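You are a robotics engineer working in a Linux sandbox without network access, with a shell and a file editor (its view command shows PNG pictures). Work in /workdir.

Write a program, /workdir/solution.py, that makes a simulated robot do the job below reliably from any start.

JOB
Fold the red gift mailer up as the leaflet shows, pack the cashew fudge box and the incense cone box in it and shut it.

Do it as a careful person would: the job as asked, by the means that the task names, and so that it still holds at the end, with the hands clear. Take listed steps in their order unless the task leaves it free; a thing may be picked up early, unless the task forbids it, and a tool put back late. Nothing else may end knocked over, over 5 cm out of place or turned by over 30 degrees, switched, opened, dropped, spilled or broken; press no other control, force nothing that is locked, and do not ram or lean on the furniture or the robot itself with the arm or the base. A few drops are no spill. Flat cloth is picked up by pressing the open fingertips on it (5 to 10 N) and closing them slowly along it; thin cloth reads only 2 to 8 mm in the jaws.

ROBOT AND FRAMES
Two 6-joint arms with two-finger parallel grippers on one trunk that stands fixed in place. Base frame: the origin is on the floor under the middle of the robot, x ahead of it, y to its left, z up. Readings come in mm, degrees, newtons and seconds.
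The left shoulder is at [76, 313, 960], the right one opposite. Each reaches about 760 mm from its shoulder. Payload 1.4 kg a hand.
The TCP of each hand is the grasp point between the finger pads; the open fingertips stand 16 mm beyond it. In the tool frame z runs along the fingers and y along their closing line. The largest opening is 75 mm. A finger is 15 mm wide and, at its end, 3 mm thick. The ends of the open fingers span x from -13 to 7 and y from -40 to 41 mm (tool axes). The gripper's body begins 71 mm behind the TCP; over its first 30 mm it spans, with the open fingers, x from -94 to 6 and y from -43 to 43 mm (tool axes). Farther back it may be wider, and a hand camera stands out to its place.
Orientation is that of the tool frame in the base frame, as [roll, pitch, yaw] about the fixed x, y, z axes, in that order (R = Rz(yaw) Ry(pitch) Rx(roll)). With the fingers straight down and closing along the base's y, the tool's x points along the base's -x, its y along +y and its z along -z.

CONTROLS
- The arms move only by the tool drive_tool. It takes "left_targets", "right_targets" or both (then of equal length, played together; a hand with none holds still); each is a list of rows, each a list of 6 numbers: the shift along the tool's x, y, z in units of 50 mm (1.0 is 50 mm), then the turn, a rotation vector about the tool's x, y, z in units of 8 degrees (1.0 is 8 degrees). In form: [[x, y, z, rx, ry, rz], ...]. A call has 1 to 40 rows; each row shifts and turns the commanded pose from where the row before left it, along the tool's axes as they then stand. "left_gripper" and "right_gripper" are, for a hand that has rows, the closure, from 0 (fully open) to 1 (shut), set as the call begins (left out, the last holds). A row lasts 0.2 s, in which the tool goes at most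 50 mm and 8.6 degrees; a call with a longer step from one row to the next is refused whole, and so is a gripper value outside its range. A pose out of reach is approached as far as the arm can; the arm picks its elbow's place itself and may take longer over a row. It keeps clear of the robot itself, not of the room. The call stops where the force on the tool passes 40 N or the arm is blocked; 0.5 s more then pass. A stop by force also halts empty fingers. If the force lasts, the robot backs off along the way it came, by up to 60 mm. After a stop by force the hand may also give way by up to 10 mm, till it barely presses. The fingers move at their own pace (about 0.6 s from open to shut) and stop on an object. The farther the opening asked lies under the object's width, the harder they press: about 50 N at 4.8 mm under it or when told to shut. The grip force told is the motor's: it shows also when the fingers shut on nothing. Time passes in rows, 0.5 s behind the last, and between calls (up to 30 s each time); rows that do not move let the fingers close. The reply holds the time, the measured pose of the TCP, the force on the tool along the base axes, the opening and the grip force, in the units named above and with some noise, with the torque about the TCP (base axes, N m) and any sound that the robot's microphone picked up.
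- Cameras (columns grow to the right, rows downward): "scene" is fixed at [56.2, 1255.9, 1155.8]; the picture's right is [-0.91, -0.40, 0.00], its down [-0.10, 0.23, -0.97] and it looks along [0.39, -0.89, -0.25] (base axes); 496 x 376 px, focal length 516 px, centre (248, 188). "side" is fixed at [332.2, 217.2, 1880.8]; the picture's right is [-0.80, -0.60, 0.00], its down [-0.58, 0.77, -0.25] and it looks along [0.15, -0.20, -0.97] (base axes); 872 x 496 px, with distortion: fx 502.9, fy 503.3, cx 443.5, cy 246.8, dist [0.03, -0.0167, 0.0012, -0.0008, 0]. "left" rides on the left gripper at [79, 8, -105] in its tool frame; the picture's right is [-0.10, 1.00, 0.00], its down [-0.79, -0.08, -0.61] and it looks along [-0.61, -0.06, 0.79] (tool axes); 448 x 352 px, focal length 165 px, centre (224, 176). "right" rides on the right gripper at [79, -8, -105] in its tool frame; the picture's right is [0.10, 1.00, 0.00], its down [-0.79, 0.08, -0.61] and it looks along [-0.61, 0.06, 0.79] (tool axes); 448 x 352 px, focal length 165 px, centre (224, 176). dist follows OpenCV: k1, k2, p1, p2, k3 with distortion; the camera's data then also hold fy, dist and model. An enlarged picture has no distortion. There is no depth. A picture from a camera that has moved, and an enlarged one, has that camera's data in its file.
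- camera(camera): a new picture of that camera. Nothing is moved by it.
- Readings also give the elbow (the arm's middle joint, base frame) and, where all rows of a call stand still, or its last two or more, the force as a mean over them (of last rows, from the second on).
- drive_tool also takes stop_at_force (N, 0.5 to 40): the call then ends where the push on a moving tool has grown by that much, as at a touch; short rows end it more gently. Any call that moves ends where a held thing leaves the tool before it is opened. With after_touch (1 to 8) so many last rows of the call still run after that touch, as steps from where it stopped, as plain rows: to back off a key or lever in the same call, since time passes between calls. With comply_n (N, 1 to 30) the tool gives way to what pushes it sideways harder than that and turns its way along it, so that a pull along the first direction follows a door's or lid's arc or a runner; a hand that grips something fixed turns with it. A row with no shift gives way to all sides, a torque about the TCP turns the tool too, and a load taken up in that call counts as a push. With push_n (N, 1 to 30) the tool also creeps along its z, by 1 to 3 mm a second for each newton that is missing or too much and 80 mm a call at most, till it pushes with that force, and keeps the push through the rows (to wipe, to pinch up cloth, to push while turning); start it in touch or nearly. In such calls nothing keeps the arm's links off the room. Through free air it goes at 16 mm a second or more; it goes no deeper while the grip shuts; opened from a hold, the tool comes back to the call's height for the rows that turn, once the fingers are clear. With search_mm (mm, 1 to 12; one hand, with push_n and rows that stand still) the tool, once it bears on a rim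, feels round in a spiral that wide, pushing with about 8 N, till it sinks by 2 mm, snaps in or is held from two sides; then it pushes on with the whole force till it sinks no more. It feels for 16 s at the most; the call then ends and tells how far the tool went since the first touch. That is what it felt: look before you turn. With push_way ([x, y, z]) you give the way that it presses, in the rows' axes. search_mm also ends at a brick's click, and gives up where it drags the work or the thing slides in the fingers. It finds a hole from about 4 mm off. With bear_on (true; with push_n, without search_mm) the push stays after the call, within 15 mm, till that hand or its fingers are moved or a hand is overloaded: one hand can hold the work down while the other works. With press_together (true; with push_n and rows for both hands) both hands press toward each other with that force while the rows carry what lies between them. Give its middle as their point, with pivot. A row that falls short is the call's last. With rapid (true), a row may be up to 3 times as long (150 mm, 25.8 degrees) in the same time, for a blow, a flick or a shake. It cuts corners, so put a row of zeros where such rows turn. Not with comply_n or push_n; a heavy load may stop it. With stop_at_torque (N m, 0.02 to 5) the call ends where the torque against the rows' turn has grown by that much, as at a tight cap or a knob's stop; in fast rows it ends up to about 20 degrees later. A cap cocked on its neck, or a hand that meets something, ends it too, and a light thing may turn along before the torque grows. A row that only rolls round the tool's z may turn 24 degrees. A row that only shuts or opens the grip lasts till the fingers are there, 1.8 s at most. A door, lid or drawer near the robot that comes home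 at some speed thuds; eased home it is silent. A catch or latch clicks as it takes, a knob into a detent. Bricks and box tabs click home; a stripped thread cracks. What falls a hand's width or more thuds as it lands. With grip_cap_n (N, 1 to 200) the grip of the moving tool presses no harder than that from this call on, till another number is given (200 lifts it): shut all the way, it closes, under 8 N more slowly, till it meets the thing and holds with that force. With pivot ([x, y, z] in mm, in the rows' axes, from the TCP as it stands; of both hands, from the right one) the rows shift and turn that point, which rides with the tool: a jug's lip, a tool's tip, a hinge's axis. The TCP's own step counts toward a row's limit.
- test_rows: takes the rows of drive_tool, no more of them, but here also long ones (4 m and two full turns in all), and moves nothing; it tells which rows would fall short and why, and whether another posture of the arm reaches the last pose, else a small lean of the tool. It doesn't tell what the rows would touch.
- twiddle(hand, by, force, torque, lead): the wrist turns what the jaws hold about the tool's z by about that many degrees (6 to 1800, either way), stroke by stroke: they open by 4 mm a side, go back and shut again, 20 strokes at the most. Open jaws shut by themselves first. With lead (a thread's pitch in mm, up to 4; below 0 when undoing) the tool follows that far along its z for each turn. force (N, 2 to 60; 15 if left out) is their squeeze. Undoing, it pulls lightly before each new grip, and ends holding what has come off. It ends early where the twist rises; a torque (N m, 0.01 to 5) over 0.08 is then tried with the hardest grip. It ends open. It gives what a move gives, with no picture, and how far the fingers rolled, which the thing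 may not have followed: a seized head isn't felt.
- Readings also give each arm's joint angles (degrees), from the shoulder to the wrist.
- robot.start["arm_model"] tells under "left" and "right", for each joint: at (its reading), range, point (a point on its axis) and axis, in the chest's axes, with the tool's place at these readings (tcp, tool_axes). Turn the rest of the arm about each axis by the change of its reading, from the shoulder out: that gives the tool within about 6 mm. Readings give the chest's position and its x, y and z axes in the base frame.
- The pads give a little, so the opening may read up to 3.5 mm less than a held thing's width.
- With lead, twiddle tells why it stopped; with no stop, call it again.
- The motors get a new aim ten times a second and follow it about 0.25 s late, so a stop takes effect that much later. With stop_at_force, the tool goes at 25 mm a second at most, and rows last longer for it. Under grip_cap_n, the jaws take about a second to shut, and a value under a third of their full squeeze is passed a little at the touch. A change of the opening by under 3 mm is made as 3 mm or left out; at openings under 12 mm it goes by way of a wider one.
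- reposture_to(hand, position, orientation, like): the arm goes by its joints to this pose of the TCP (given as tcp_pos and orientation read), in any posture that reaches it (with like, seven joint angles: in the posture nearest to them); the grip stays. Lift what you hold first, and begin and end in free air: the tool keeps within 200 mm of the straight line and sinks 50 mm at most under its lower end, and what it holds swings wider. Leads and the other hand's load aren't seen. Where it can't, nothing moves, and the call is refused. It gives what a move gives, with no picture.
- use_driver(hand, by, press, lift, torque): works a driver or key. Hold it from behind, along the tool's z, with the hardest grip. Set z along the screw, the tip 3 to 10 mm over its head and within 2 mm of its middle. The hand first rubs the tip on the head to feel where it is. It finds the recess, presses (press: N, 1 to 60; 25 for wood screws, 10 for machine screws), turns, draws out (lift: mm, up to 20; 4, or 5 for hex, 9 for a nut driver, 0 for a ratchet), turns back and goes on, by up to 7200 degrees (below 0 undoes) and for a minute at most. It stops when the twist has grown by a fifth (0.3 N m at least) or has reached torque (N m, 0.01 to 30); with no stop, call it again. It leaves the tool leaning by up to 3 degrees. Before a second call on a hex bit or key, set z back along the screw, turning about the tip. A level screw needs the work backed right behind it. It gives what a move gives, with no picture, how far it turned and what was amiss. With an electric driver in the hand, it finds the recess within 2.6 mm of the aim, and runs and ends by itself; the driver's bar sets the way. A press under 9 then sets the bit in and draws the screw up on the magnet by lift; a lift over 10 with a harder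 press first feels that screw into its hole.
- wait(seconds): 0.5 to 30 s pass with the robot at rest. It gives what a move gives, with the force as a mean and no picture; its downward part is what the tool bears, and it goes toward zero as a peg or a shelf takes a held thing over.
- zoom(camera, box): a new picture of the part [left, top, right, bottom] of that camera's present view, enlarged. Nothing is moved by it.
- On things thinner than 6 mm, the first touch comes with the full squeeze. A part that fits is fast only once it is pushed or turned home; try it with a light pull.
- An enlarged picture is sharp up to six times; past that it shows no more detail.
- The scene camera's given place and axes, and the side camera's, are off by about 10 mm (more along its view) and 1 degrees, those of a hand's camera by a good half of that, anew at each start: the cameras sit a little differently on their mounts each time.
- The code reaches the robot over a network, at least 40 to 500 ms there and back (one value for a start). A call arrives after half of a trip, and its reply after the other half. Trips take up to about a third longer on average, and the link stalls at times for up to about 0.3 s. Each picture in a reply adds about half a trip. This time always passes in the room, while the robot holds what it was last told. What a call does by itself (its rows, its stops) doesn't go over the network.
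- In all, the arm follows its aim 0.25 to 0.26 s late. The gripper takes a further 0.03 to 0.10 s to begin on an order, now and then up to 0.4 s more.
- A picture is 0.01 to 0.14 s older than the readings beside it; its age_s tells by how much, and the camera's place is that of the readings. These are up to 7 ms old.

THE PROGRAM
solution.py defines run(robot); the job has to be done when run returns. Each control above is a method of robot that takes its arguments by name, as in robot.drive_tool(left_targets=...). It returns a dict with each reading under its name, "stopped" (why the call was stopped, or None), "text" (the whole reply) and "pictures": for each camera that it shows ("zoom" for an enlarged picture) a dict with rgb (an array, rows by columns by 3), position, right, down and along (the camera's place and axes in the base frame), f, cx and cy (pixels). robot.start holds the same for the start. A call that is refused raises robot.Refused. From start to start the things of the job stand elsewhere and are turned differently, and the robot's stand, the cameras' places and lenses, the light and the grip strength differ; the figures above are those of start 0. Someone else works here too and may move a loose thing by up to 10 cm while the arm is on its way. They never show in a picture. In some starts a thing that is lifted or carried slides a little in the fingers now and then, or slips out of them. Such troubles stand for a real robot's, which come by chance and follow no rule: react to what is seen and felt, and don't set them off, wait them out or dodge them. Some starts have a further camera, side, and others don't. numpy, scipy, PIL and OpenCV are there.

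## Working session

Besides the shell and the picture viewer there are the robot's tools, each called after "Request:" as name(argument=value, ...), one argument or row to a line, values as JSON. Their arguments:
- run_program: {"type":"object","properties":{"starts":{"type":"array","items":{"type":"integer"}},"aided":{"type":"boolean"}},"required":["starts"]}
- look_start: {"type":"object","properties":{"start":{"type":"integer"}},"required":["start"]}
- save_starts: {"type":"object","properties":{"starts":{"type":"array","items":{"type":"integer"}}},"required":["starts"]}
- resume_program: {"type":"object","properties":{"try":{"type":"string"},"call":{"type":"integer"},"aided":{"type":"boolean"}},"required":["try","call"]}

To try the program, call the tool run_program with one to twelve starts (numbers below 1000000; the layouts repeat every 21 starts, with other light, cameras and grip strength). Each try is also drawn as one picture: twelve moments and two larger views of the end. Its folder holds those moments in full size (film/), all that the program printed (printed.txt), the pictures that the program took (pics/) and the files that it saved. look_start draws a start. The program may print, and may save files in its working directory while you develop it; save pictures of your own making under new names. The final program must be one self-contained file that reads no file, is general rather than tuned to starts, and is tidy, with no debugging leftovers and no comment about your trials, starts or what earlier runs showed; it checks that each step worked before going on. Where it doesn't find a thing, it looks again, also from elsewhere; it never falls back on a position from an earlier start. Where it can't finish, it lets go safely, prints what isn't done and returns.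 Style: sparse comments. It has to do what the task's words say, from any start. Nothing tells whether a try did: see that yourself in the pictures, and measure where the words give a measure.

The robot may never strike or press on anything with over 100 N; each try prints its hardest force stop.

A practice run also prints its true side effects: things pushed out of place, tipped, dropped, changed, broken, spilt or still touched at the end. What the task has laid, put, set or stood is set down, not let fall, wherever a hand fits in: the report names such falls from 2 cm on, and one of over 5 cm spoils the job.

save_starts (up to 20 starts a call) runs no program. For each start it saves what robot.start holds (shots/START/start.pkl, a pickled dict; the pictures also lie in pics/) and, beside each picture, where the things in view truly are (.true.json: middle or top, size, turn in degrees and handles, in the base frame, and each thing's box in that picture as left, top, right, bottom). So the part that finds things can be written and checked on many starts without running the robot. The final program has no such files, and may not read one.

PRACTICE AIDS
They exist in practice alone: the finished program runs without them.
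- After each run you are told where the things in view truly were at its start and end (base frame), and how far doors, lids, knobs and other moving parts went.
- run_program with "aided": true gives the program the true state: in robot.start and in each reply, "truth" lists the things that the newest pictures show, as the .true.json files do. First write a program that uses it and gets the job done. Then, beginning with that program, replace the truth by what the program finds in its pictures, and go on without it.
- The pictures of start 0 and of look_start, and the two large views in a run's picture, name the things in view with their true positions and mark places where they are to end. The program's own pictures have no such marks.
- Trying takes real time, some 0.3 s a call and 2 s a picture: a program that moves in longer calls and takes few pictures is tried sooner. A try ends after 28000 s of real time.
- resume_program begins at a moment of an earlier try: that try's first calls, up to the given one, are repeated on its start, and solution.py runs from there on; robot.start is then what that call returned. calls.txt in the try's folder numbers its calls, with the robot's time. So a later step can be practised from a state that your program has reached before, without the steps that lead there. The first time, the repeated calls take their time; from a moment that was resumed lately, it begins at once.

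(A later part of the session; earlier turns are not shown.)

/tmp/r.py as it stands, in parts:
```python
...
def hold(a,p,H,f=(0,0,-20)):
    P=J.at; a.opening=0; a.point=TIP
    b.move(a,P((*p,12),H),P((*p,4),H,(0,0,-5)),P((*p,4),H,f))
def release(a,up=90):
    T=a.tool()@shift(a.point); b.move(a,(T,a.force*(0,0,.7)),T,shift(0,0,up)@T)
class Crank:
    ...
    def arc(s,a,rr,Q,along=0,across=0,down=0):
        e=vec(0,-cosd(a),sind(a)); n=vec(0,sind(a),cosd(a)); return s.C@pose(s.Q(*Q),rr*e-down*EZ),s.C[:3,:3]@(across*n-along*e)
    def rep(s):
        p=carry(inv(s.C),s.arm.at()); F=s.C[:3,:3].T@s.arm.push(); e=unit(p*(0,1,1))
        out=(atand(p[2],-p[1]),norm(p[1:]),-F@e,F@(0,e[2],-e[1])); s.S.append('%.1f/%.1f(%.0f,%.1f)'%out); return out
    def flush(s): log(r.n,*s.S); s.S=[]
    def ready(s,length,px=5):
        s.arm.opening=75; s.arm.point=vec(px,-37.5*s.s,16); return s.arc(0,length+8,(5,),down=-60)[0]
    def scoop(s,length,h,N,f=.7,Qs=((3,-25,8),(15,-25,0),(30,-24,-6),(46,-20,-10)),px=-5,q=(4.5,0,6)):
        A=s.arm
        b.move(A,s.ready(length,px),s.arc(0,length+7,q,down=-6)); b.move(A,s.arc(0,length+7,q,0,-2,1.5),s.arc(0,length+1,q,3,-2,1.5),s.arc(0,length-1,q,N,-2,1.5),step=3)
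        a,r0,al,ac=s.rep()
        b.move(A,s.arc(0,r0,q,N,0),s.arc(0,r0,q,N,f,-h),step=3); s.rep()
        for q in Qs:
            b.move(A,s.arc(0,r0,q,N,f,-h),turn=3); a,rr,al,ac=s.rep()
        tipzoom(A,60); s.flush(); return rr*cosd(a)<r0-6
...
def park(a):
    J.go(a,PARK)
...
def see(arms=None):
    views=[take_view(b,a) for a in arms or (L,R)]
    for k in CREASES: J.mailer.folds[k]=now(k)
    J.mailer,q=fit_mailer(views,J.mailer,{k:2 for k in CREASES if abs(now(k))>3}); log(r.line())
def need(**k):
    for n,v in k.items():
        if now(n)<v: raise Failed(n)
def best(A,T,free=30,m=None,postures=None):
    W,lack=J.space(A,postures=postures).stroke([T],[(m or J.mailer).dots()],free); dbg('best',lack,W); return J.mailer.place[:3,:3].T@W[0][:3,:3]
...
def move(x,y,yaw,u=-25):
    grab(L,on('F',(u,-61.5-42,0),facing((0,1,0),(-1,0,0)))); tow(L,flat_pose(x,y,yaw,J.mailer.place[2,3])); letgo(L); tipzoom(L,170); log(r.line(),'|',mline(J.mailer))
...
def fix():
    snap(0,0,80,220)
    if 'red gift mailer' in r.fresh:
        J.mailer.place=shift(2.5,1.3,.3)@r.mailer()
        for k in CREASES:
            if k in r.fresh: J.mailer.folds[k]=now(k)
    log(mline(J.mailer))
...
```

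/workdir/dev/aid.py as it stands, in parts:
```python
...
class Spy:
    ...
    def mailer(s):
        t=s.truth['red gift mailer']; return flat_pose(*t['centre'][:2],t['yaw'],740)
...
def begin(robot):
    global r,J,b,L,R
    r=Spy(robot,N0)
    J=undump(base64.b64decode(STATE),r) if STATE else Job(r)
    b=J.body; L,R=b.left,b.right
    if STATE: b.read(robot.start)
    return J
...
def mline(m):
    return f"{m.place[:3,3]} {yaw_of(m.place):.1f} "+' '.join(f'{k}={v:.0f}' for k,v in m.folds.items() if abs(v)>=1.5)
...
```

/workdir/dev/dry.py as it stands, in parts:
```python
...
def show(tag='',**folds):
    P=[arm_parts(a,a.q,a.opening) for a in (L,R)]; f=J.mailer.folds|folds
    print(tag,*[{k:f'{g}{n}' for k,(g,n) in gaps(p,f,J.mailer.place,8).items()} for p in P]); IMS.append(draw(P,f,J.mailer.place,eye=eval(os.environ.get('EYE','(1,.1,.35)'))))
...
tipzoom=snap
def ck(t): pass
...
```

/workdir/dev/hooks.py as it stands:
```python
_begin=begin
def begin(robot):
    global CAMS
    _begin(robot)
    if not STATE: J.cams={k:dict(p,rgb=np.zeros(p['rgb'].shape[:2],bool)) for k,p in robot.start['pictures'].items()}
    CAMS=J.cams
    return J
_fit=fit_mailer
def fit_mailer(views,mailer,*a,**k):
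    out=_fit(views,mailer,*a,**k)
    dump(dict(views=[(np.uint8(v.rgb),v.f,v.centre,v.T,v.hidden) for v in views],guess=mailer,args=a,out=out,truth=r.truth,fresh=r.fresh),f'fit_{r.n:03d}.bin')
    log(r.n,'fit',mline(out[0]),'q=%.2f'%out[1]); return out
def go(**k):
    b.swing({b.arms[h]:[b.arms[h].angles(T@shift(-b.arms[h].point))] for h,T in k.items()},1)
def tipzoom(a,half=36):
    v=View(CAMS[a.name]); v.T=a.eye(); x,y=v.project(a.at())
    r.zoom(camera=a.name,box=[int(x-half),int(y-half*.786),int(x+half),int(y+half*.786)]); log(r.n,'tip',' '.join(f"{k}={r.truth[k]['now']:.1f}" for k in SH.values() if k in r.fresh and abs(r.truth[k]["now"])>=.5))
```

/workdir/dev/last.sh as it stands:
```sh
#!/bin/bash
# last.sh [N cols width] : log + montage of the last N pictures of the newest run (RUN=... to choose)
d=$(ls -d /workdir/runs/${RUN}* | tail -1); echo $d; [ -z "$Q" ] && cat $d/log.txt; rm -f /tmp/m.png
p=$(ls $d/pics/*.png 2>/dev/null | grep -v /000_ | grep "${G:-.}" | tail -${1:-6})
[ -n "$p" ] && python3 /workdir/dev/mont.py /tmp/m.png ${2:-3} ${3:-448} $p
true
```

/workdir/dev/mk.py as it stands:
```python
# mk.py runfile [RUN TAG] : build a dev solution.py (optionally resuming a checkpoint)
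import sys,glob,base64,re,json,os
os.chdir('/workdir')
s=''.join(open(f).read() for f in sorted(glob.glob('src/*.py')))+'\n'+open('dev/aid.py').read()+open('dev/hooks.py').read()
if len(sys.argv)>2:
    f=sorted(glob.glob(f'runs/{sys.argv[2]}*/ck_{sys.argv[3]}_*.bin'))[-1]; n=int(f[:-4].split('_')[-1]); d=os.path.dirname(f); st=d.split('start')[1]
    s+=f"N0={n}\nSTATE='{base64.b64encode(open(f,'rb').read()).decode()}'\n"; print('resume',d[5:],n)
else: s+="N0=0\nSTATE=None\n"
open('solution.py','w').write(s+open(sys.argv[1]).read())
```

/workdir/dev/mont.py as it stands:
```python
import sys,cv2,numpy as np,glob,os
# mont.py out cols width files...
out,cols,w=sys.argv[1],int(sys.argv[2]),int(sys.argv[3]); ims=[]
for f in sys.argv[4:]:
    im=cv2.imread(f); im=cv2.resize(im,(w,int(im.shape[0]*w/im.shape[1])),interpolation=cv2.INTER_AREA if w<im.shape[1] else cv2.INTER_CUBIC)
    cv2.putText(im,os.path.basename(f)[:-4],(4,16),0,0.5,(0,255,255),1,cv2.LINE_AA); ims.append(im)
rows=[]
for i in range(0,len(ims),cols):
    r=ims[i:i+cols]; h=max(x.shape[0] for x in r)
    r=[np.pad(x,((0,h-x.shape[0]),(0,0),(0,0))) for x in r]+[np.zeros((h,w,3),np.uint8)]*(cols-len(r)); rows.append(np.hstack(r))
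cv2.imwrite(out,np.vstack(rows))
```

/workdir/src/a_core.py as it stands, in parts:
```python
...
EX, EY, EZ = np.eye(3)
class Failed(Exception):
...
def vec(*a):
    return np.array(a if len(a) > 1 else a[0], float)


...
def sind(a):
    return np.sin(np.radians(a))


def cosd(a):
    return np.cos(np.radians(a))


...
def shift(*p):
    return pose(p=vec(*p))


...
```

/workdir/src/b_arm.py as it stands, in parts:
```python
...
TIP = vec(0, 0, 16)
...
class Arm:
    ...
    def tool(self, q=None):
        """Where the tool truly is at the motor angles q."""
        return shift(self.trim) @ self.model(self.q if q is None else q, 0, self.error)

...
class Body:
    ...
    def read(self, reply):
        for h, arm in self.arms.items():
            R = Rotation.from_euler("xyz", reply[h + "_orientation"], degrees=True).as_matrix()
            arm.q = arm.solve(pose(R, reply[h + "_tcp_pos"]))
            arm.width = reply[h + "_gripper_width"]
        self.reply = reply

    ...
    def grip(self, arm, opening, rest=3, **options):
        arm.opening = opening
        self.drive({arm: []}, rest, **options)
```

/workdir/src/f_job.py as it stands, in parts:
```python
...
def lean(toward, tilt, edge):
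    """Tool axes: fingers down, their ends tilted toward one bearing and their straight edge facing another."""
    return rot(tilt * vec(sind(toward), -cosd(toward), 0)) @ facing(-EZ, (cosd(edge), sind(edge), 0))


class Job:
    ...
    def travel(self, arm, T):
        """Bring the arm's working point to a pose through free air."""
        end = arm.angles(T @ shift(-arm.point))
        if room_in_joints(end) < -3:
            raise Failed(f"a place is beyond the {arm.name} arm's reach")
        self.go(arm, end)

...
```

View /tmp/m.png

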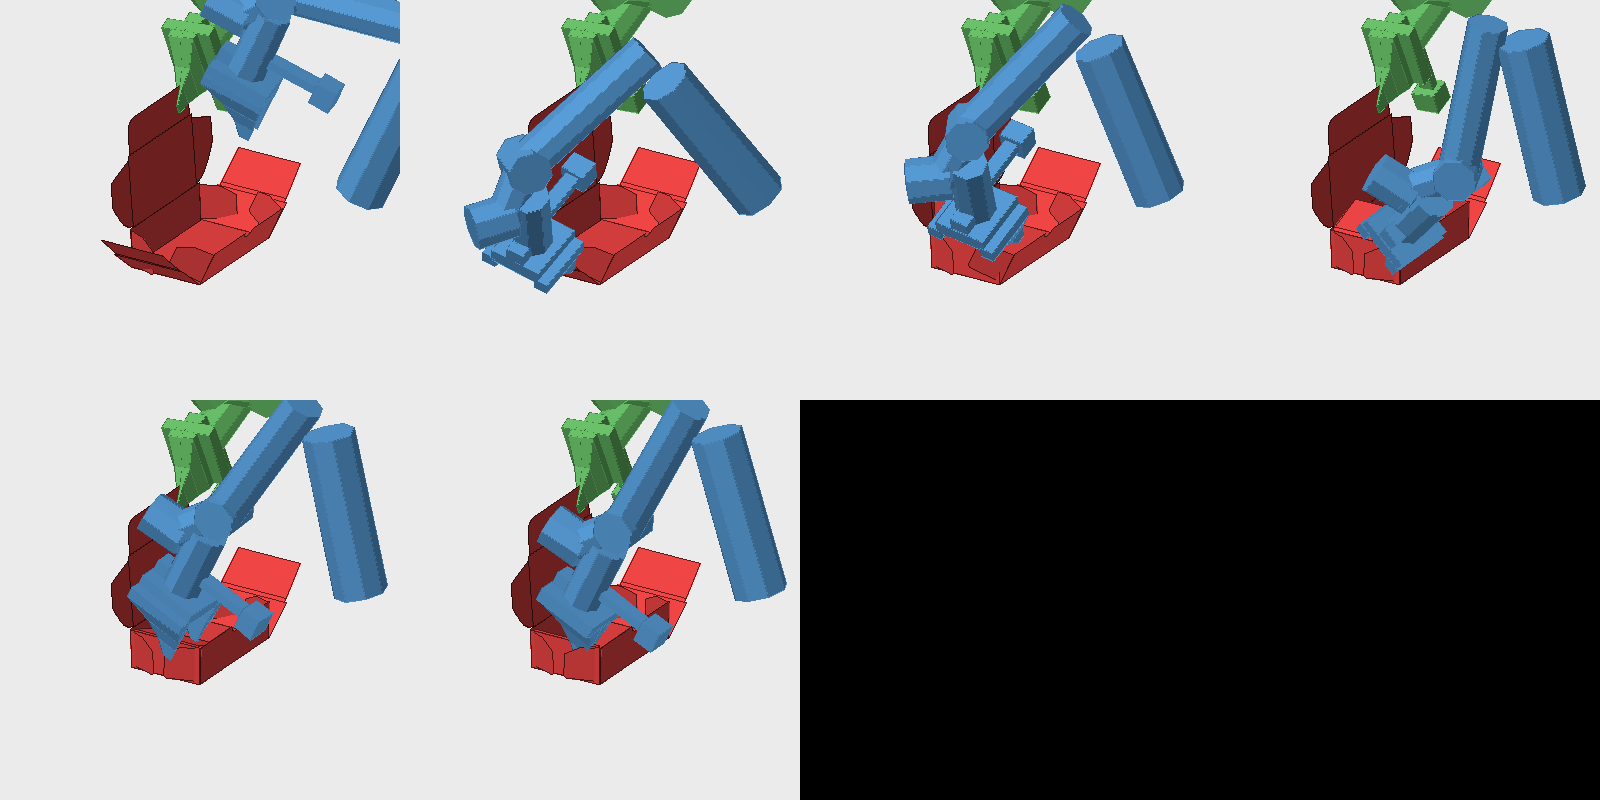

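Request:
resume_program(
  try="050_start28",
  call=213,
  aided=true,
)

```text
start 28: the program crashed; ended at 570 s after 25 calls; force stops 0; side effects: gift box front is still touched; gift box flap is still touched; gift box left inner is still touched; picture: runs/051_start28/film.png
truly, at the start (base frame, mm): red gift mailer middle [498.0, 224.0, 741.0], turned -60.0 degrees; cashew fudge box middle [391.0, -28.0, 753.0], turned 169.0 degrees; red gift mailer inside top [502.0, 226.0, 743.0], turned -60.0 degrees; incense cone box middle [376.0, -120.0, 752.0], turned 174.0 degrees; red gift mailer left front ear middle [355.0, 288.0, 741.0], turned to -0.0 degrees (shut 90.0, open 0.0); red gift mailer front wall middle [418.0, 177.0, 741.0], turned to 0.0 degrees (shut 90.0, open 0.0); red gift mailer left outer wall middle [431.0, 341.0, 741.0], turned to 0.0 degrees (shut 90.0, open 0.0); red gift mailer left wall top middle [413.0, 371.0, 741.0], turned to 0.0 degrees (shut 90.0, open 0.0); red gift mailer left inner wall middle [396.0, 400.0, 741.0], turned to 0.0 degrees (shut 90.0, open 0.0); red gift mailer left back ear middle [514.0, 380.0, 741.0], turned to 0.0 degrees (shut 90.0, open 0.0); red gift mailer right front ear middle [483.0, 67.0, 741.0], turned to -0.0 degrees (shut 90.0, open 0.0); red gift mailer back wall middle [579.0, 270.0, 741.0], turned to -0.0 degrees (shut 90.0, open 0.0); red gift mailer right outer wall middle [566.0, 107.0, 741.0], turned to 0.0 degrees (shut 90.0, open 0.0); red gift mailer right wall top middle [583.0, 77.0, 741.0], turned to 0.0 degrees (shut 90.0, open 0.0); gold gift tray middle [384.0, -72.0, 746.0], turned 171.0 degrees; red gift mailer left lid wing middle [601.0, 416.0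, 741.0], turned to 0.0 degrees (shut 90.0, open 0.0)
truly, at the end (base frame, mm): red gift mailer middle [379.0, 153.0, 743.0], turned -100.0 degrees; cashew fudge box middle [391.0, -28.0, 753.0], turned 169.0 degrees; incense cone box middle [376.0, -120.0, 752.0], turned 174.0 degrees; red gift mailer left front ear middle [347.0, 253.0, 783.0], turned to 104.4 degrees (shut 90.0, open 0.0); red gift mailer tuck flap middle [478.0, 135.0, 948.0], turned to 4.0 degrees (shut 90.0, open 0.0); red gift mailer left inner wall middle [392.0, 215.0, 805.0], turned to 70.4 degrees (shut 90.0, open 0.0); red gift mailer left wall top middle [397.0, 247.0, 809.0], turned to 27.0 degrees (shut 90.0, open 0.0); red gift mailer front wall middle [306.0, 166.0, 773.0], turned to 64.9 degrees (shut 90.0, open 0.0); red gift mailer left outer wall middle [398.0, 252.0, 774.0], turned to 95.3 degrees (shut 90.0, open 0.0); red gift mailer right lid wing middle [446.0, 24.0, 862.0], turned to 0.0 degrees (shut 90.0, open 0.0); red gift mailer lid middle [466.0, 138.0, 862.0], turned to 5.3 degrees (shut 90.0, open 0.0); red gift mailer left back ear middle [439.0, 233.0, 777.0], turned to 113.6 degrees (shut 90.0, open 0.0); red gift mailer back wall middle [448.0, 141.0, 772.0], turned to 76.3 degrees (shut 90.0, open 0.0); red gift mailer left lid wing middle [486.0, 251.0, 862.0], turned to 0.0 degrees (shut 90.0, open 0.0); red gift mailer right back ear middle [404.0, 37.0, 777.0], turned to 68.9 degrees (shut 90.0, open 0.0); red gift mailer right front ear middle [311.0, 54.0, 782.0], turned to 69.4 degrees (shut 90.0, open 0.0)
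truly, parts that move: red gift mailer left front ear turns from 90 (shut) to 0 (open) degrees: -0 at the start, -0 to 105.3 on the way, 104.4 at the end; red gift mailer front wall turns from 90 (shut) to 0 (open) degrees: 0 at the start, 0 to 67.3 on the way, 64.9 at the end; red gift mailer left outer wall turns from 90 (shut) to 0 (open) degrees: 0 at the start, 0 to 95.3 on the way, 95.3 at the end; red gift mailer left wall top turns from 90 (shut) to 0 (open) degrees: 0 at the start, 0 to 44.7 on the way, 27 at the end; red gift mailer left inner wall turns from 90 (shut) to 0 (open) degrees: 0 at the start, 0 to 70.4 on the way, 70.4 at the end; red gift mailer left back ear turns from 90 (shut) to 0 (open) degrees: 0 at the start, 0 to 113.6 on the way, 113.6 at the end; red gift mailer right front ear turns from 90 (shut) to 0 (open) degrees: -0 at the start, -0.8 to 137.4 on the way, 69.4 at the end; red gift mailer back wall turns from 90 (shut) to 0 (open) degrees: -0 at the start, -0 to 76.6 on the way, 76.3 at the end
Traceback (most recent call last):
  File "solution.py", line 1186, in run
    roll1(); roll2(); need(F=80); roll3(); squeeze()
             ~~~~~^^
  File "solution.py", line 1164, in roll2
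    jaw(L,(75+o)/2,W(s,v,z,QA(ro,18),f+(0,1,0)),rest=1); jaw(L,o,W(s,v,z,QA(ro,18),f+(0,2,0)),rest=2); tz('F'); show('F',outerL=90,F=88,topL=45,innerL=20); snap(-60,0,50,120); ck('Fup')
                                                         ~~~^^^^^^^^^^^^^^^^^^^^^^^^^^^^^^^^^^^^^^^^^
  File "solution.py", line 1117, in jaw
    A.opening=o; A.point=vec(A.point[0],np.sign(A.point[1])*o/2,16); b.move(A,*way,**k)
                                                                     ~~~~~~^^^^^^^^^^^^
  File "solution.py", line 328, in move
    self.drive({arm: self.track(arm, way, step, turn)}, rest)
    ~~~~~~~~~~^^^^^^^^^^^^^^^^^^^^^^^^^^^^^^^^^^^^^^^^^^^^^^^
  File "solution.py", line 308, in drive
    raise Failed("an arm was stopped: " + str(self.reply["stopped"] or "out of reach"))
<run_path>.Failed: an arm was stopped: stopped in row 3 (left hand): the held thing left the tool; the commanded pose is now the measured one
```

```bash
cd /workdir && G=zoom dev/last.sh 16 4 330
```

```text
/workdir/runs/051_start28
216 grab 2.6
220 tip F=64.2 B=54.5 earFL=69.5 earFR=69.6 earBL=66.3 earBR=67.1 outerL=39.7 outerR=38.7 topL=1.2 topR=1.1 innerL=1.3 innerR=1.2
M[401, 159, 741] -99 t0 F=64 B=54 lid=-2? tuck=-1? earFL=70 earFR=70 earBL=66 earBR=67 outerL=40 outerR=39 topL=1 topR=1 innerL=1 innerR=1 | [403.  160.  740.3] -100.0 F=65 B=54 lid=-2 earFL=70 earBL=66 outerL=40 earFR=70 earBR=68 outerR=39
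222 snap F=64 B=54 lid=-2 tuck=-1 earFL=70 earFR=70 earBL=66 outerL=40 topL=1 innerL=1 innerR=1
[403.5 160.3 740.3] -99.0 F=64 B=54 lid=-2 earFL=70 earBL=66 outerL=40 earFR=70 earBR=68 outerR=39
== ck P4 222 25s
grab 2.2
228 snap F=64 B=77 lid=4 tuck=3 earFR=69 earBL=67 earBR=68 outerR=36 topR=1 innerR=1
[381.5 154.3 740.3] -100.0 F=64 B=77 lid=4 tuck=3 earFL=70 earBL=67 outerL=40 earFR=69 earBR=68 outerR=36
== ck Bup 228 39s
231 o90 [ -9. -32. 108.] [ 1.  0. -0.] 74.7 M[379, 153, 742] -100 t0 F=64 B=76 earFL=88 earBL=89 outerL=87 topL=4 innerL=3
233 p60 [ 30. -37.  84.] [ 2.  1. -3.] 74.7 M[379, 153, 741] -100 t0 F=64 B=76 earFL=105 earBL=106 outerL=94 topL=45 innerL=14
servo -2.9 4.695742752749558
234 p60 [ 30. -37.  84.] [ 2.  1. -3.] 74.7 M[379, 153, 741] -100 t0 F=64 B=76 earFL=105 earBL=106 outerL=94 topL=45 innerL=14
== ck p60 234 66s
30.324781882723826 83.93565660521278 40.67325196943948 45.96593356919934
236 rolled [ 32. -37.  78.] [ 3.  3. -5.] 74.7 M[379, 153, 741] -100 t0 F=64 B=76 earFL=105 earBL=107 outerL=94 topL=42 innerL=28
  !! 238 ['stopped in row 3 (left hand): the held thing left the tool; the commanded pose is now the measured one']
```

View /tmp/m.png

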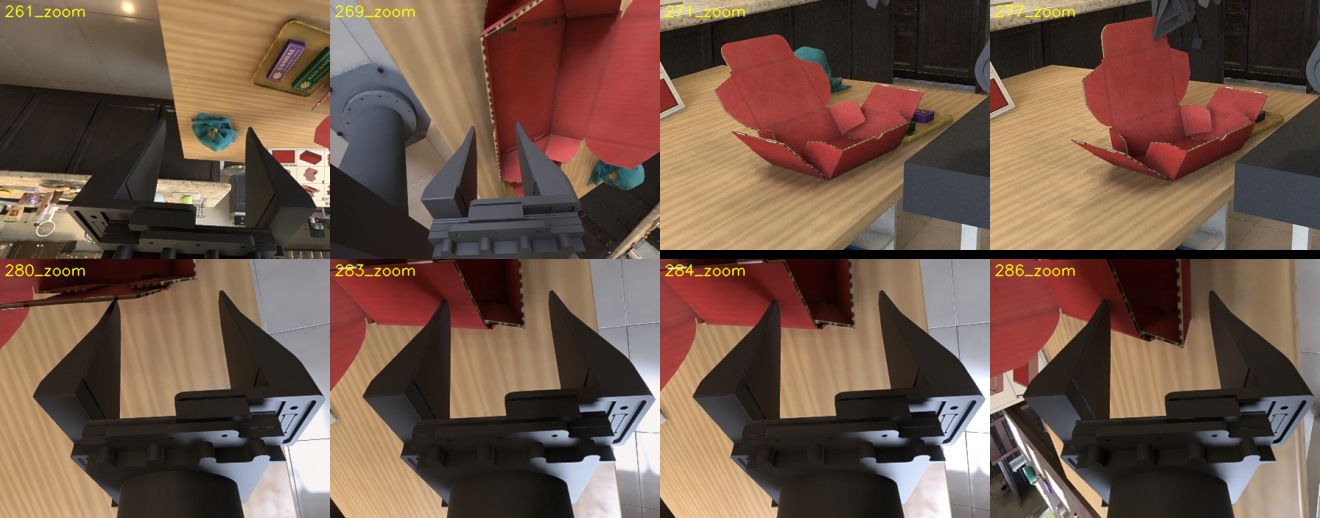

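```bash
cd /workdir; cat dev/y1.py > /tmp/r.py; cat >> /tmp/r.py <<'EOF'
def run(robot):
    begin(robot); P=J.at; fix()
    R.opening=L.opening=0; R.point=TIP; L.point=vec(3,0,16); H=best(R,P((72,22,4),lean(140,38,-50)),15); J.travel(R,P((72,22,70),H)); hold(R,(72,22),H,(0,0,-14))
    c=Crank(L,(-40,-61.5),90,-90)
    way=lambda A,f:[c.arc(a,np.interp(a,(90,137),(47,52)),(np.interp(a,(60,137),(48,10)),),0,np.interp(a,(70,120,140),f)) for a in A]
    J.travel(L,c.arc(62,105,(45,))[0]); b.move(L,c.arc(45,70,(48,)),*way(np.linspace(52,137,8),(0,4,5)),step=8); c.rep(); c.flush(); tipzoom(L,100); show('F',F=140); ck('F137')
    for N,a in ((12,143),(18,149),(24,155),(29,160)):
        T=c.arc(a,53,(10,))[0]; b.move(L,(T,J.mailer.place[:3,:3]@(0,-2,-N)),rest=2); c.rep(); c.flush(); tipzoom(L,100)
    b.move(L,(T,-15*EZ),*way(np.linspace(137,52,6),(0,2,4)),step=12); tipzoom(L,100)
EOF
python3 dev/mk.py /tmp/r.py 043 P2; python3 dev/dry.py | cut -c1-150
```

```text
resume 043_start28 135
best lack 7.0 (148,43,-44)
go:931<travel:924<run:1187 room 1 l3 | arms -38 cam BEAM | table 16 cam
run:1187 room -8 l3 | arms -37 cam BEAM | table 16 cam
F {'F': '-3f0'} {'table': '-1f0', 'base': '-2f0', 'earFR': '1f2', 'F': '-3f2'}
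run:1190 room -6 l3 | arms -1 cam BEAM | table 16 cam
dry ok
```

```bash
cd /workdir && sed -i 's/c=Crank(L,(-40,-61.5),90,-90)/c=Crank(L,(-60,-61.5),90,180)/; s/(60,137),(48,10)/(60,137),(28,10)/; s/105,(45,)/105,(28,)/; s/c.arc(45,70,(48,))/c.arc(45,70,(28,))/; s/(72,22,4),lean(140,38,-50)/(80,22,4),lean(160,36,-50)/; s/(72,22/(80,22/g' /tmp/r.py; python3 dev/mk.py /tmp/r.py 043 P2; python3 dev/dry.py | cut -c1-150
```

```text
resume 043_start28 135
best lack 2.4 (151,44,-49)
run:1187 room 4 l3 | arms 18 plate plate | table 12 cam
F {'F': '0f0'} {'table': '-1f0', 'base': '-2f0', 'outerR': '7f0', 'F': '1f2', 'earFR': '-1f2'}
run:1189 room 38 l3 | arms 17 plate plate | table 12 cam
run:1189 room 39 l3 | arms 16 plate plate | table 12 cam
run:1189 room 40 l3 | arms 15 plate plate | table 12 cam
run:1189 room 40 l3 | arms 16 plate plate | table 12 cam
run:1190 room 7 l3 | arms 16 plate plate | table 12 cam
dry ok
```

```bash
cd /workdir && sed -i 's/(-60,-61.5),90,180/(-78,-61.5),90,180/; s/H=best(R,P((80,22,4),lean(160,36,-50)),15)/H=lean(158,42,-65)/; s/(80,22/(82,30/g' /tmp/r.py; python3 dev/mk.py /tmp/r.py 043 P2; python3 dev/dry.py | cut -c1-150
```

```text
resume 043_start28 135Traceback (most recent call last):
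  File "/workdir/dev/dry.py", line 45, in <module>
    try: run(Fake()); print('dry ok')
         ~~~^^^^^^^^
  File "solution", line 1184, in run
  File "solution", line 923, in travel
Failed: a place is beyond the right arm's reach
```

```bash
cd /workdir && sed -i 's/H=lean(158,42,-65)/H=lean(150,44,-50)/' /tmp/r.py; python3 dev/mk.py /tmp/r.py 043 P2; python3 dev/dry.py | cut -c1-150
```

```text
resume 043_start28 135
run:1187 room 2 l3 | arms 31 cam BEAM | table 13 cam
F {'F': '0f0'} {'table': '-1f0', 'base': '-2f0', 'outerR': '5f0', 'F': '6f2', 'earFR': '5f2'}
dry ok
```

Request:
resume_program(
  try="043_start28",
  call=135,
  aided=true,
)

```text
start 28: the program ran to its end; ended at 352 s after 16 calls; force stops 0; side effects: gift box is still touched; picture: runs/052_start28/film.png
truly, at the start (base frame, mm): red gift mailer middle [498.0, 224.0, 741.0], turned -60.0 degrees; cashew fudge box middle [391.0, -28.0, 753.0], turned 169.0 degrees; red gift mailer inside top [502.0, 226.0, 743.0], turned -60.0 degrees; incense cone box middle [376.0, -120.0, 752.0], turned 174.0 degrees; red gift mailer left front ear middle [355.0, 288.0, 741.0], turned to -0.0 degrees (shut 90.0, open 0.0); red gift mailer front wall middle [418.0, 177.0, 741.0], turned to 0.0 degrees (shut 90.0, open 0.0); red gift mailer left outer wall middle [431.0, 341.0, 741.0], turned to 0.0 degrees (shut 90.0, open 0.0); red gift mailer left wall top middle [413.0, 371.0, 741.0], turned to 0.0 degrees (shut 90.0, open 0.0); red gift mailer left inner wall middle [396.0, 400.0, 741.0], turned to 0.0 degrees (shut 90.0, open 0.0); red gift mailer left back ear middle [514.0, 380.0, 741.0], turned to 0.0 degrees (shut 90.0, open 0.0); red gift mailer right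 front ear middle [483.0, 67.0, 741.0], turned to -0.0 degrees (shut 90.0, open 0.0); red gift mailer back wall middle [579.0, 270.0, 741.0], turned to -0.0 degrees (shut 90.0, open 0.0); red gift mailer right outer wall middle [566.0, 107.0, 741.0], turned to 0.0 degrees (shut 90.0, open 0.0); red gift mailer right wall top middle [583.0, 77.0, 741.0], turned to 0.0 degrees (shut 90.0, open 0.0); gold gift tray middle [384.0, -72.0, 746.0], turned 171.0 degrees; red gift mailer left lid wing middle [601.0, 416.0, 741.0], turned to 0.0 degrees (shut 90.0, open 0.0)
truly, at the end (base frame, mm): red gift mailer middle [428.0, 287.0, 741.0], turned -84.0 degrees; cashew fudge box middle [391.0, -28.0, 753.0], turned 169.0 degrees; red gift mailer inside top [432.0, 288.0, 743.0], turned -84.0 degrees; incense cone box middle [376.0, -120.0, 752.0], turned 174.0 degrees; red gift mailer right outer wall middle [443.0, 153.0, 742.0], turned to 0.2 degrees (shut 90.0, open 0.0); red gift mailer right back ear middle [517.0, 169.0, 768.0], turned to -1.3 degrees (shut 90.0, open 0.0); red gift mailer front wall middle [360.0, 279.0, 772.0], turned to 77.0 degrees (shut 90.0, open 0.0); red gift mailer right wall top middle [447.0, 118.0, 742.0], turned to 0.0 degrees (shut 90.0, open 0.0); red gift mailer left front ear middle [345.0, 406.0, 771.0], turned to -1.1 degrees (shut 90.0, open 0.0); red gift mailer right front ear middle [374.0, 153.0, 771.0], turned to -1.1 degrees (shut 90.0, open 0.0); red gift mailer back wall middle [503.0, 296.0, 770.0], turned to 63.9 degrees (shut 90.0, open 0.0); red gift mailer right inner wall middle [451.0, 84.0, 742.0], turned to -0.0 degrees (shut 90.0, open 0.0); red gift mailer right lid wing middle [556.0, 185.0, 853.0], turned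 to 0.0 degrees (shut 90.0, open 0.0); red gift mailer left outer wall middle [412.0, 421.0, 742.0], turned to 0.0 degrees (shut 90.0, open 0.0); red gift mailer lid middle [543.0, 300.0, 852.0], turned to -0.4 degrees (shut 90.0, open 0.0); red gift mailer left wall top middle [409.0, 456.0, 742.0], turned to 0.2 degrees (shut 90.0, open 0.0)
truly, parts that move: red gift mailer left front ear turns from 90 (shut) to 0 (open) degrees: -0 at the start, -1.8 to -0 on the way, -1.1 at the end; red gift mailer front wall turns from 90 (shut) to 0 (open) degrees: 0 at the start, 0 to 135.4 on the way, 77 at the end; red gift mailer left outer wall turns from 90 (shut) to 0 (open) degrees: 0 at the start, 0 to 0 on the way, 0 at the end; red gift mailer left wall top turns from 90 (shut) to 0 (open) degrees: 0 at the start, 0 to 0.2 on the way, 0.2 at the end; red gift mailer left inner wall turns from 90 (shut) to 0 (open) degrees: 0 at the start, 0 to 0 on the way, -0 at the end; red gift mailer left back ear turns from 90 (shut) to 0 (open) degrees: 0 at the start, -1.3 to 0 on the way, -1.3 at the end; red gift mailer right front ear turns from 90 (shut) to 0 (open) degrees: -0 at the start, -1.8 to -0 on the way, -1.1 at the end; red gift mailer back wall turns from 90 (shut) to 0 (open) degrees: -0 at the start, -0 to 64.7 on the way, 63.9 at the end
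```

```bash
cd /workdir && G=zoom dev/last.sh 6 3 330
```

```text
/workdir/runs/052_start28
136 snap F=74 B=65 earFL=-1 earFR=-1 earBL=-1 earBR=-1 outerR=0
[415.5 280.3 740.3] -75.0 F=74 B=65
140 137.2/56.1(2,7.0)
141 tip F=135.4 B=64.6 earFL=-1.8 earFR=-1.8 earBL=-1.3 earBR=-1.3
== ck F137 141 17s
142 114.2/17.3(7,2.9)
143 tip F=103.4 B=64.6 earFL=-1.1 earFR=-1.1 earBL=-1.3 earBR=-1.3
144 8.0/8.4(0,-6.1)
145 tip F=99.5 B=64.6 earFL=-1.1 earFR=-1.1 earBR=-1.3
146 -10.6/11.7(-4,-14.1)
147 tip F=99.0 B=64.6 earFL=-1.1 earFR=-1.1 earBR=-1.3
148 -14.0/12.2(-7,-22.5)
149 tip F=99.9 B=64.6 earFL=-1.1 earFR=-1.1 earBR=-1.3
151 tip F=77.0 B=63.9 earFL=-1.1 earFR=-1.1 earBR=-1.3
```

View /tmp/m.png

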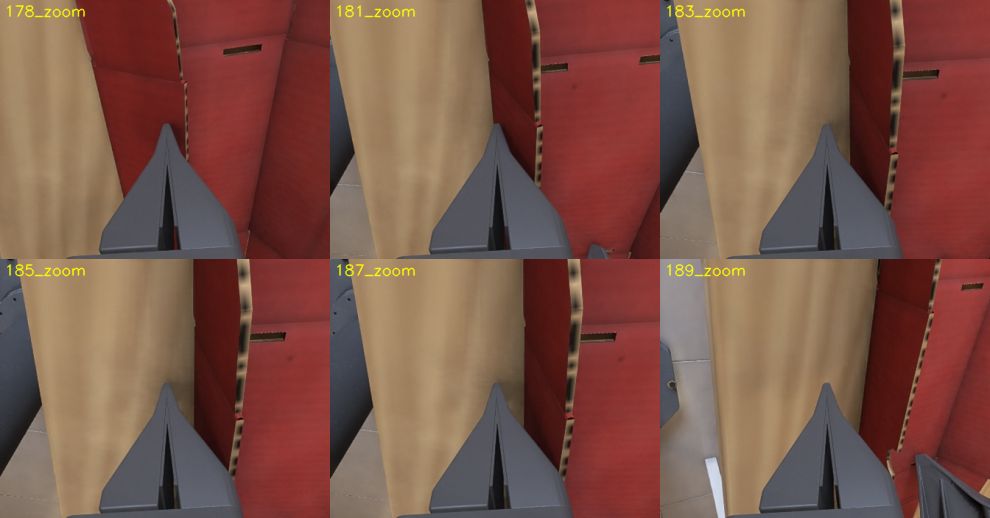

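```bash
cd /workdir && cat dev/y1.py > /tmp/r.py; cat >> /tmp/r.py <<'EOF'
def run(robot):
    begin(robot); P=J.at
    c=Crank(L,(-78,-61.5),90,180)
    way=lambda A,f:[c.arc(a,np.interp(a,(90,137),(47,52)),(np.interp(a,(60,137),(28,10)),),0,np.interp(a,(70,120,140),f)) for a in A]
    for N,a,t in ((10,140,28),(16,144,24),(22,149,21),(28,153,19)):
        T=c.arc(a,55,(16,))[0]; F=J.mailer.place[:3,:3]@(0,sind(t),-cosd(t)); b.move(L,(T,N*F),rest=2); x=c.rep(); c.flush(); tipzoom(L,100)
        if not 35<x[1]<70: return
    b.move(L,(T,15*F),*way(np.linspace(137,52,6),(0,2,4)),step=12); tipzoom(L,100)
EOF
python3 dev/mk.py /tmp/r.py 052 F137; python3 dev/dry.py | cut -c1-150
```

```text
resume 052_start28 141
dry ok
```

Request:
resume_program(
  try="052_start28",
  call=141,
  aided=true,
)

```text
start 28: the program ran to its end; ended at 352 s after 10 calls; force stops 0; side effects: gift box is still touched; picture: runs/053_start28/film.png
truly, at the start (base frame, mm): red gift mailer middle [498.0, 224.0, 741.0], turned -60.0 degrees; cashew fudge box middle [391.0, -28.0, 753.0], turned 169.0 degrees; red gift mailer inside top [502.0, 226.0, 743.0], turned -60.0 degrees; incense cone box middle [376.0, -120.0, 752.0], turned 174.0 degrees; red gift mailer left front ear middle [355.0, 288.0, 741.0], turned to -0.0 degrees (shut 90.0, open 0.0); red gift mailer front wall middle [418.0, 177.0, 741.0], turned to 0.0 degrees (shut 90.0, open 0.0); red gift mailer left outer wall middle [431.0, 341.0, 741.0], turned to 0.0 degrees (shut 90.0, open 0.0); red gift mailer left wall top middle [413.0, 371.0, 741.0], turned to 0.0 degrees (shut 90.0, open 0.0); red gift mailer left inner wall middle [396.0, 400.0, 741.0], turned to 0.0 degrees (shut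 90.0, open 0.0); red gift mailer left back ear middle [514.0, 380.0, 741.0], turned to 0.0 degrees (shut 90.0, open 0.0); red gift mailer right front ear middle [483.0, 67.0, 741.0], turned to -0.0 degrees (shut 90.0, open 0.0); red gift mailer back wall middle [579.0, 270.0, 741.0], turned to -0.0 degrees (shut 90.0, open 0.0); red gift mailer right outer wall middle [566.0, 107.0, 741.0], turned to 0.0 degrees (shut 90.0, open 0.0); red gift mailer right wall top middle [583.0, 77.0, 741.0], turned to 0.0 degrees (shut 90.0, open 0.0); gold gift tray middle [384.0, -72.0, 746.0], turned 171.0 degrees; red gift mailer left lid wing middle [601.0, 416.0, 741.0], turned to 0.0 degrees (shut 90.0, open 0.0)
truly, at the end (base frame, mm): red gift mailer middle [416.0, 281.0, 741.0], turned -77.0 degrees; cashew fudge box middle [391.0, -28.0, 753.0], turned 169.0 degrees; red gift mailer inside top [420.0, 282.0, 743.0], turned -77.0 degrees; incense cone box middle [376.0, -120.0, 752.0], turned 174.0 degrees; red gift mailer right outer wall middle [447.0, 149.0, 742.0], turned to 0.4 degrees (shut 90.0, open 0.0); red gift mailer left front ear middle [313.0, 381.0, 772.0], turned to -38.7 degrees (shut 90.0, open 0.0); red gift mailer right back ear middle [518.0, 174.0, 769.0], turned to -1.3 degrees (shut 90.0, open 0.0); red gift mailer right wall top middle [455.0, 115.0, 742.0], turned to 0.0 degrees (shut 90.0, open 0.0); red gift mailer front wall middle [357.0, 267.0, 773.0], turned to 92.1 degrees (shut 90.0, open 0.0); red gift mailer right front ear middle [368.0, 145.0, 772.0], turned to -38.7 degrees (shut 90.0, open 0.0); red gift mailer back wall middle [489.0, 298.0, 770.0], turned to 64.6 degrees (shut 90.0, open 0.0); red gift mailer right inner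 wall middle [463.0, 82.0, 742.0], turned to -0.0 degrees (shut 90.0, open 0.0); red gift mailer left outer wall middle [385.0, 412.0, 742.0], turned to 0.0 degrees (shut 90.0, open 0.0); red gift mailer right lid wing middle [555.0, 194.0, 853.0], turned to 0.0 degrees (shut 90.0, open 0.0); red gift mailer left wall top middle [378.0, 446.0, 742.0], turned to 0.2 degrees (shut 90.0, open 0.0); red gift mailer lid middle [528.0, 307.0, 852.0], turned to -0.4 degrees (shut 90.0, open 0.0)
truly, parts that move: red gift mailer left front ear turns from 90 (shut) to 0 (open) degrees: -0 at the start, -75.3 to -0 on the way, -38.7 at the end; red gift mailer front wall turns from 90 (shut) to 0 (open) degrees: 0 at the start, 0 to 160.4 on the way, 92.1 at the end; red gift mailer left outer wall turns from 90 (shut) to 0 (open) degrees: 0 at the start, 0 to 0 on the way, 0 at the end; red gift mailer left wall top turns from 90 (shut) to 0 (open) degrees: 0 at the start, 0 to 0.2 on the way, 0.2 at the end; red gift mailer left inner wall turns from 90 (shut) to 0 (open) degrees: 0 at the start, 0 to 0 on the way, -0 at the end; red gift mailer left back ear turns from 90 (shut) to 0 (open) degrees: 0 at the start, -1.3 to 0 on the way, -1.3 at the end; red gift mailer right front ear turns from 90 (shut) to 0 (open) degrees: -0 at the start, -75.3 to -0 on the way, -38.7 at the end; red gift mailer back wall turns from 90 (shut) to 0 (open) degrees: -0 at the start, -0 to 64.7 on the way, 64.6 at the end
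```

```bash
cd /workdir && G=zoom dev/last.sh 6 3 330
```

```text
/workdir/runs/053_start28
142 140.1/56.1(2,9.9)
143 tip F=138.5 B=64.6 earFL=-7.4 earFR=-7.4 earBL=-1.3 earBR=-1.3
144 146.1/55.8(2,13.6)
145 tip F=144.4 B=64.6 earFL=-20.7 earFR=-20.7 earBL=-1.3 earBR=-1.3
146 153.3/55.6(2,18.2)
147 tip F=151.8 B=64.6 earFL=-45.0 earFR=-45.0 earBL=-1.3 earBR=-1.3
148 161.5/55.6(1,20.6)
149 tip F=160.4 B=64.6 earFL=-75.3 earFR=-75.3 earBL=-1.3 earBR=-1.3
151 tip F=92.1 B=64.6 earFL=-38.7 earFR=-38.7 earBR=-1.3
```

View /tmp/m.png

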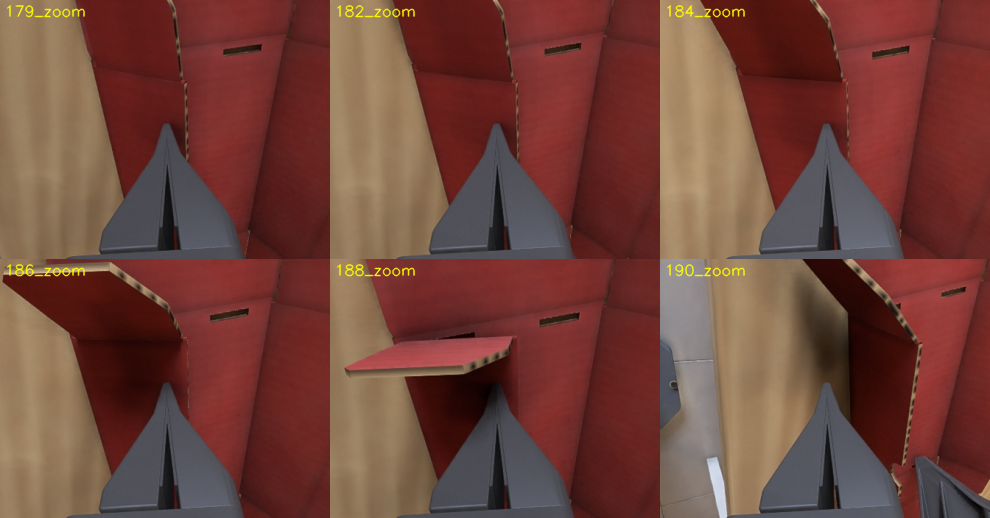

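```bash
cd /workdir; cat >> dev/y1.py <<'EOF'
def flatten(c,rr,Q,top=161,t=20):
    A=c.arm; N=10; a=138
    for i in range(7):
        T=c.arc(min(a+6,top),rr,Q)[0]; F=c.C[:3,:3]@(0,sind(t),-cosd(t)); N=min(N+np.clip((top-a)*.5,2,6),32); b.move(A,(T,N*F),rest=1); a,r1,_,_=c.rep()
        if not rr-20<r1<rr+15: c.flush(); raise Failed('slip')
        if a>top-1 or N>=32: break
    c.flush(); tipzoom(A,100); b.move(A,(c.arc(145,rr,Q)[0],7*F))
def back2():
    P=J.at; U=-40; k=Crank(L,(U,61.5),-90,180); H=lean(90,52,180); R.opening=0; R.point=TIP
    J.travel(L,k.ready(239.3,-5)); J.travel(R,P((U,-22,70),H)); see(); k=Crank(L,(U,61.5),-90,180); hold(R,(U,-22),H,(0,3,-22))
    k.scoop(239.3,12,5,.6)
    b.move(L,*[k.arc(*w) for w in ((8,236,(50,-20,-8),2,1.5),(20,230,(52,-25,-3),1.5,2),(35,222,(50,-25),1,2),(50,220,(45,-25),0,1),(68,220,(45,-25),0,1))],step=8,turn=3); k.rep(); k.flush()
    b.move(L,*[k.arc(a,220,(48,-25)) for a in (55,40,22)],k.arc(22,262,(48,-25))); L.point=TIP; b.grip(L,0); ck('Bup')
    q=(50,-33)
    b.move(L,k.arc(21,262,q),*[k.arc(a,215,q,0,(a-20)/60) for a in np.linspace(21,92,8)],k.arc(90,140,q,1,2),k.arc(88,58,q,2,4)); k.rep()
    b.move(L,*[k.arc(a,55,(50-(a-90)/2,-20+(a-90)/4),(a-90)/20,4.5) for a in np.linspace(100,131,4)],step=6); show('B135',B=135); k.rep(); k.flush(); tipzoom(L,100); ck('B131')
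    T=R.tool()@shift(TIP); b.move(R,(T,-14*EZ),T,P((U,-60,35),H),P((U,-140,60),lean(90,58,180)),P((U+60,-215,70),lean(90,40,180))); show('out',B=135); k.rep(); J.mailer.folds['B']=150; park(R)
    flatten(k,55,(20,-5)); show('B161',B=161,earBL=-75,earBR=-75)
    b.move(L,*[k.arc(a,55,(50-(a-80)/2,-15),(a-85)/25,(a-85)/16) for a in (130,115,100,85)],k.arc(65,65,(50,-20)),step=6)
    b.move(L,L.tool(L.goal)@shift(0,0,-50)); J.mailer.folds|=dict(B=85,earBL=-39,earBR=-39); fix()
def front3():
    P=J.at; U=-62; c=Crank(R,(U,-61.5),90,180); L.opening=R.opening=0; L.point=R.point=TIP; H=lean(0,40,180)
    J.travel(R,c.arc(40,110,(45,))[0]); J.travel(L,P((U,18,75),H)); hold(L,(U,18),H,(0,-2,-20)); show('hold')
    b.move(R,c.arc(12,78,(46,)),c.arc(7,72,(46,)),c.arc(9,58,(46,)))
    way=lambda A,f:[c.arc(a,np.interp(a,(90,138),(47,50)),(np.interp(a,(25,90,138),(48,42,36)),),0,np.interp(a,(20,70,120,140),f)) for a in A]
    b.move(R,*way(np.linspace(30,136,8),(0,3.5,5,6)),step=8); show('F',F=138); c.rep(); c.flush(); tipzoom(R,100); ck('F136')
    flatten(c,52,(34,),t=27); show('F161',F=161,earFL=-75,earFR=-75)
    b.move(R,*way(np.linspace(130,60,5),(0,0,1.5,3)),step=10)
    b.move(R,c.arc(60,110,(30,))); release(L,80); J.mailer.folds|=dict(F=85,earFL=-39,earFR=-39); fix()
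EOF
cat dev/y1.py > /tmp/r.py; cat >> /tmp/r.py <<'EOF'
def run(robot):
    begin(robot); P=J.at; print(mline(J.mailer))
    back2(); ck('B'); need(B=70); front3(); ck('F')
EOF
python3 dev/mk.py /tmp/r.py 042 F1; EYE='(1,-.3,.35)' python3 dev/dry.py | cut -c1-170
```

```text
resume 042_start28 79
[432.8 188.6 740.3] -3.6 F=20
hold:1022<back2:1191<run:1213 LAG right [ 1.  6.  3. 14. 12. -5.] 144 25
B135 {'B': '0f0', 'lid': '4f0'} {'table': '2f0', 'base': '-1f0', 'F': '-2plate', 'tuck': '-16j5'}
out {'B': '0f0', 'lid': '4f0'} {}
B161 {} {}
hold:1022<front3:1204<run:1213 LAG left [ 1.  3.  2. 15. -4. -0.] 93 20
hold {'table': '-1f0', 'base': '-2f0'} {}
front3:1207<run:1213 room 51 r3 | arms 10 plate plate | table 24 cam
F {'table': '-1f0', 'base': '-2f0'} {'F': '0f0'}
flatten:1185<front3:1208<run:1213 room 46 r3 | arms 0 plate plate | table 24 cam
flatten:1185<front3:1208<run:1213 room 45 r3 | arms -3 plate plate | table 24 cam
flatten:1185<front3:1208<run:1213 room 44 r3 | arms -5 plate plate | table 24 cam
flatten:1185<front3:1208<run:1213 room 44 r3 | arms -7 plate plate | table 24 cam
flatten:1188<front3:1208<run:1213 room 44 r3 | arms -6 plate plate | table 24 cam
F161 {'table': '-1f0', 'base': '-2f0', 'F': '7f1', 'earFL': '0plate'} {}
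front3:1209<run:1213 room 48 r3 | arms 5 plate plate | table 24 cam
dry ok
```

```bash
cd /workdir && python3 - <<'EOF'
s=open('dev/y1.py').read()
s=s.replace("U=-62; c=Crank(R,(U,-61.5),90,180); L.opening=R.opening=0; L.point=R.point=TIP; H=lean(0,40,180)","U=25; c=Crank(R,(U,-61.5),90,180); L.opening=R.opening=0; L.point=R.point=TIP; H=lean(10,35,180)").replace("J.travel(L,P((U,18,75),H)); hold(L,(U,18),H,(0,-2,-20))","J.travel(L,P((-55,18,75),H)); hold(L,(-55,18),H,(0,-2,-20))")
s=s.replace("for a in np.linspace(100,131,4)],step=6); show('B135',B=135); k.rep(); k.flush(); tipzoom(L,100); ck('B131')","for a in np.linspace(100,122,3)],step=6); show('B135',B=125); k.rep(); k.flush(); tipzoom(L,100); ck('B131')")
s=s.replace("    flatten(k,55,(20,-5))","    b.move(L,k.arc(135,55,(28,-9),2.5,6),step=6); k.rep(); flatten(k,55,(20,-5))")
open('dev/y1.py','w').write(s)
EOF
cat dev/y1.py > /tmp/r.py; cat >> /tmp/r.py <<'EOF'
def run(robot):
    begin(robot); P=J.at
    back2(); ck('B'); need(B=70); front3(); ck('F')
EOF
python3 dev/mk.py /tmp/r.py 042 F1; EYE='(1,-.3,.35)' python3 dev/dry.py | cut -c1-170
```

```text
resume 042_start28 79
hold:1022<back2:1191<run:1213 LAG right [ 1.  6.  3. 14. 12. -5.] 144 25
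B135 {'B': '-1f0', 'lid': '4f0'} {'table': '2f0', 'base': '-1f0', 'F': '-2plate'}
out {} {}
B161 {} {}
hold {'table': '0f0', 'base': '-2f0'} {}
F {'table': '0f0', 'base': '-2f0', 'F': '4f3', 'earFL': '6f2'} {'F': '0f0'}
flatten:1185<front3:1208<run:1213 room -11 r3 | arms 30 plate cam | table 34 f2
flatten:1185<front3:1208<run:1213 room -12 r3 | arms 28 plate cam | table 34 f2
flatten:1185<front3:1208<run:1213 room -12 r3 | arms 28 plate cam | table 34 f2
flatten:1185<front3:1208<run:1213 room -12 r3 | arms 28 plate cam | table 34 f2
flatten:1188<front3:1208<run:1213 room -11 r3 | arms 28 plate cam | table 34 f2
F161 {'table': '0f0', 'base': '-2f0', 'F': '6f1', 'earFL': '2plate'} {}
dry ok
```

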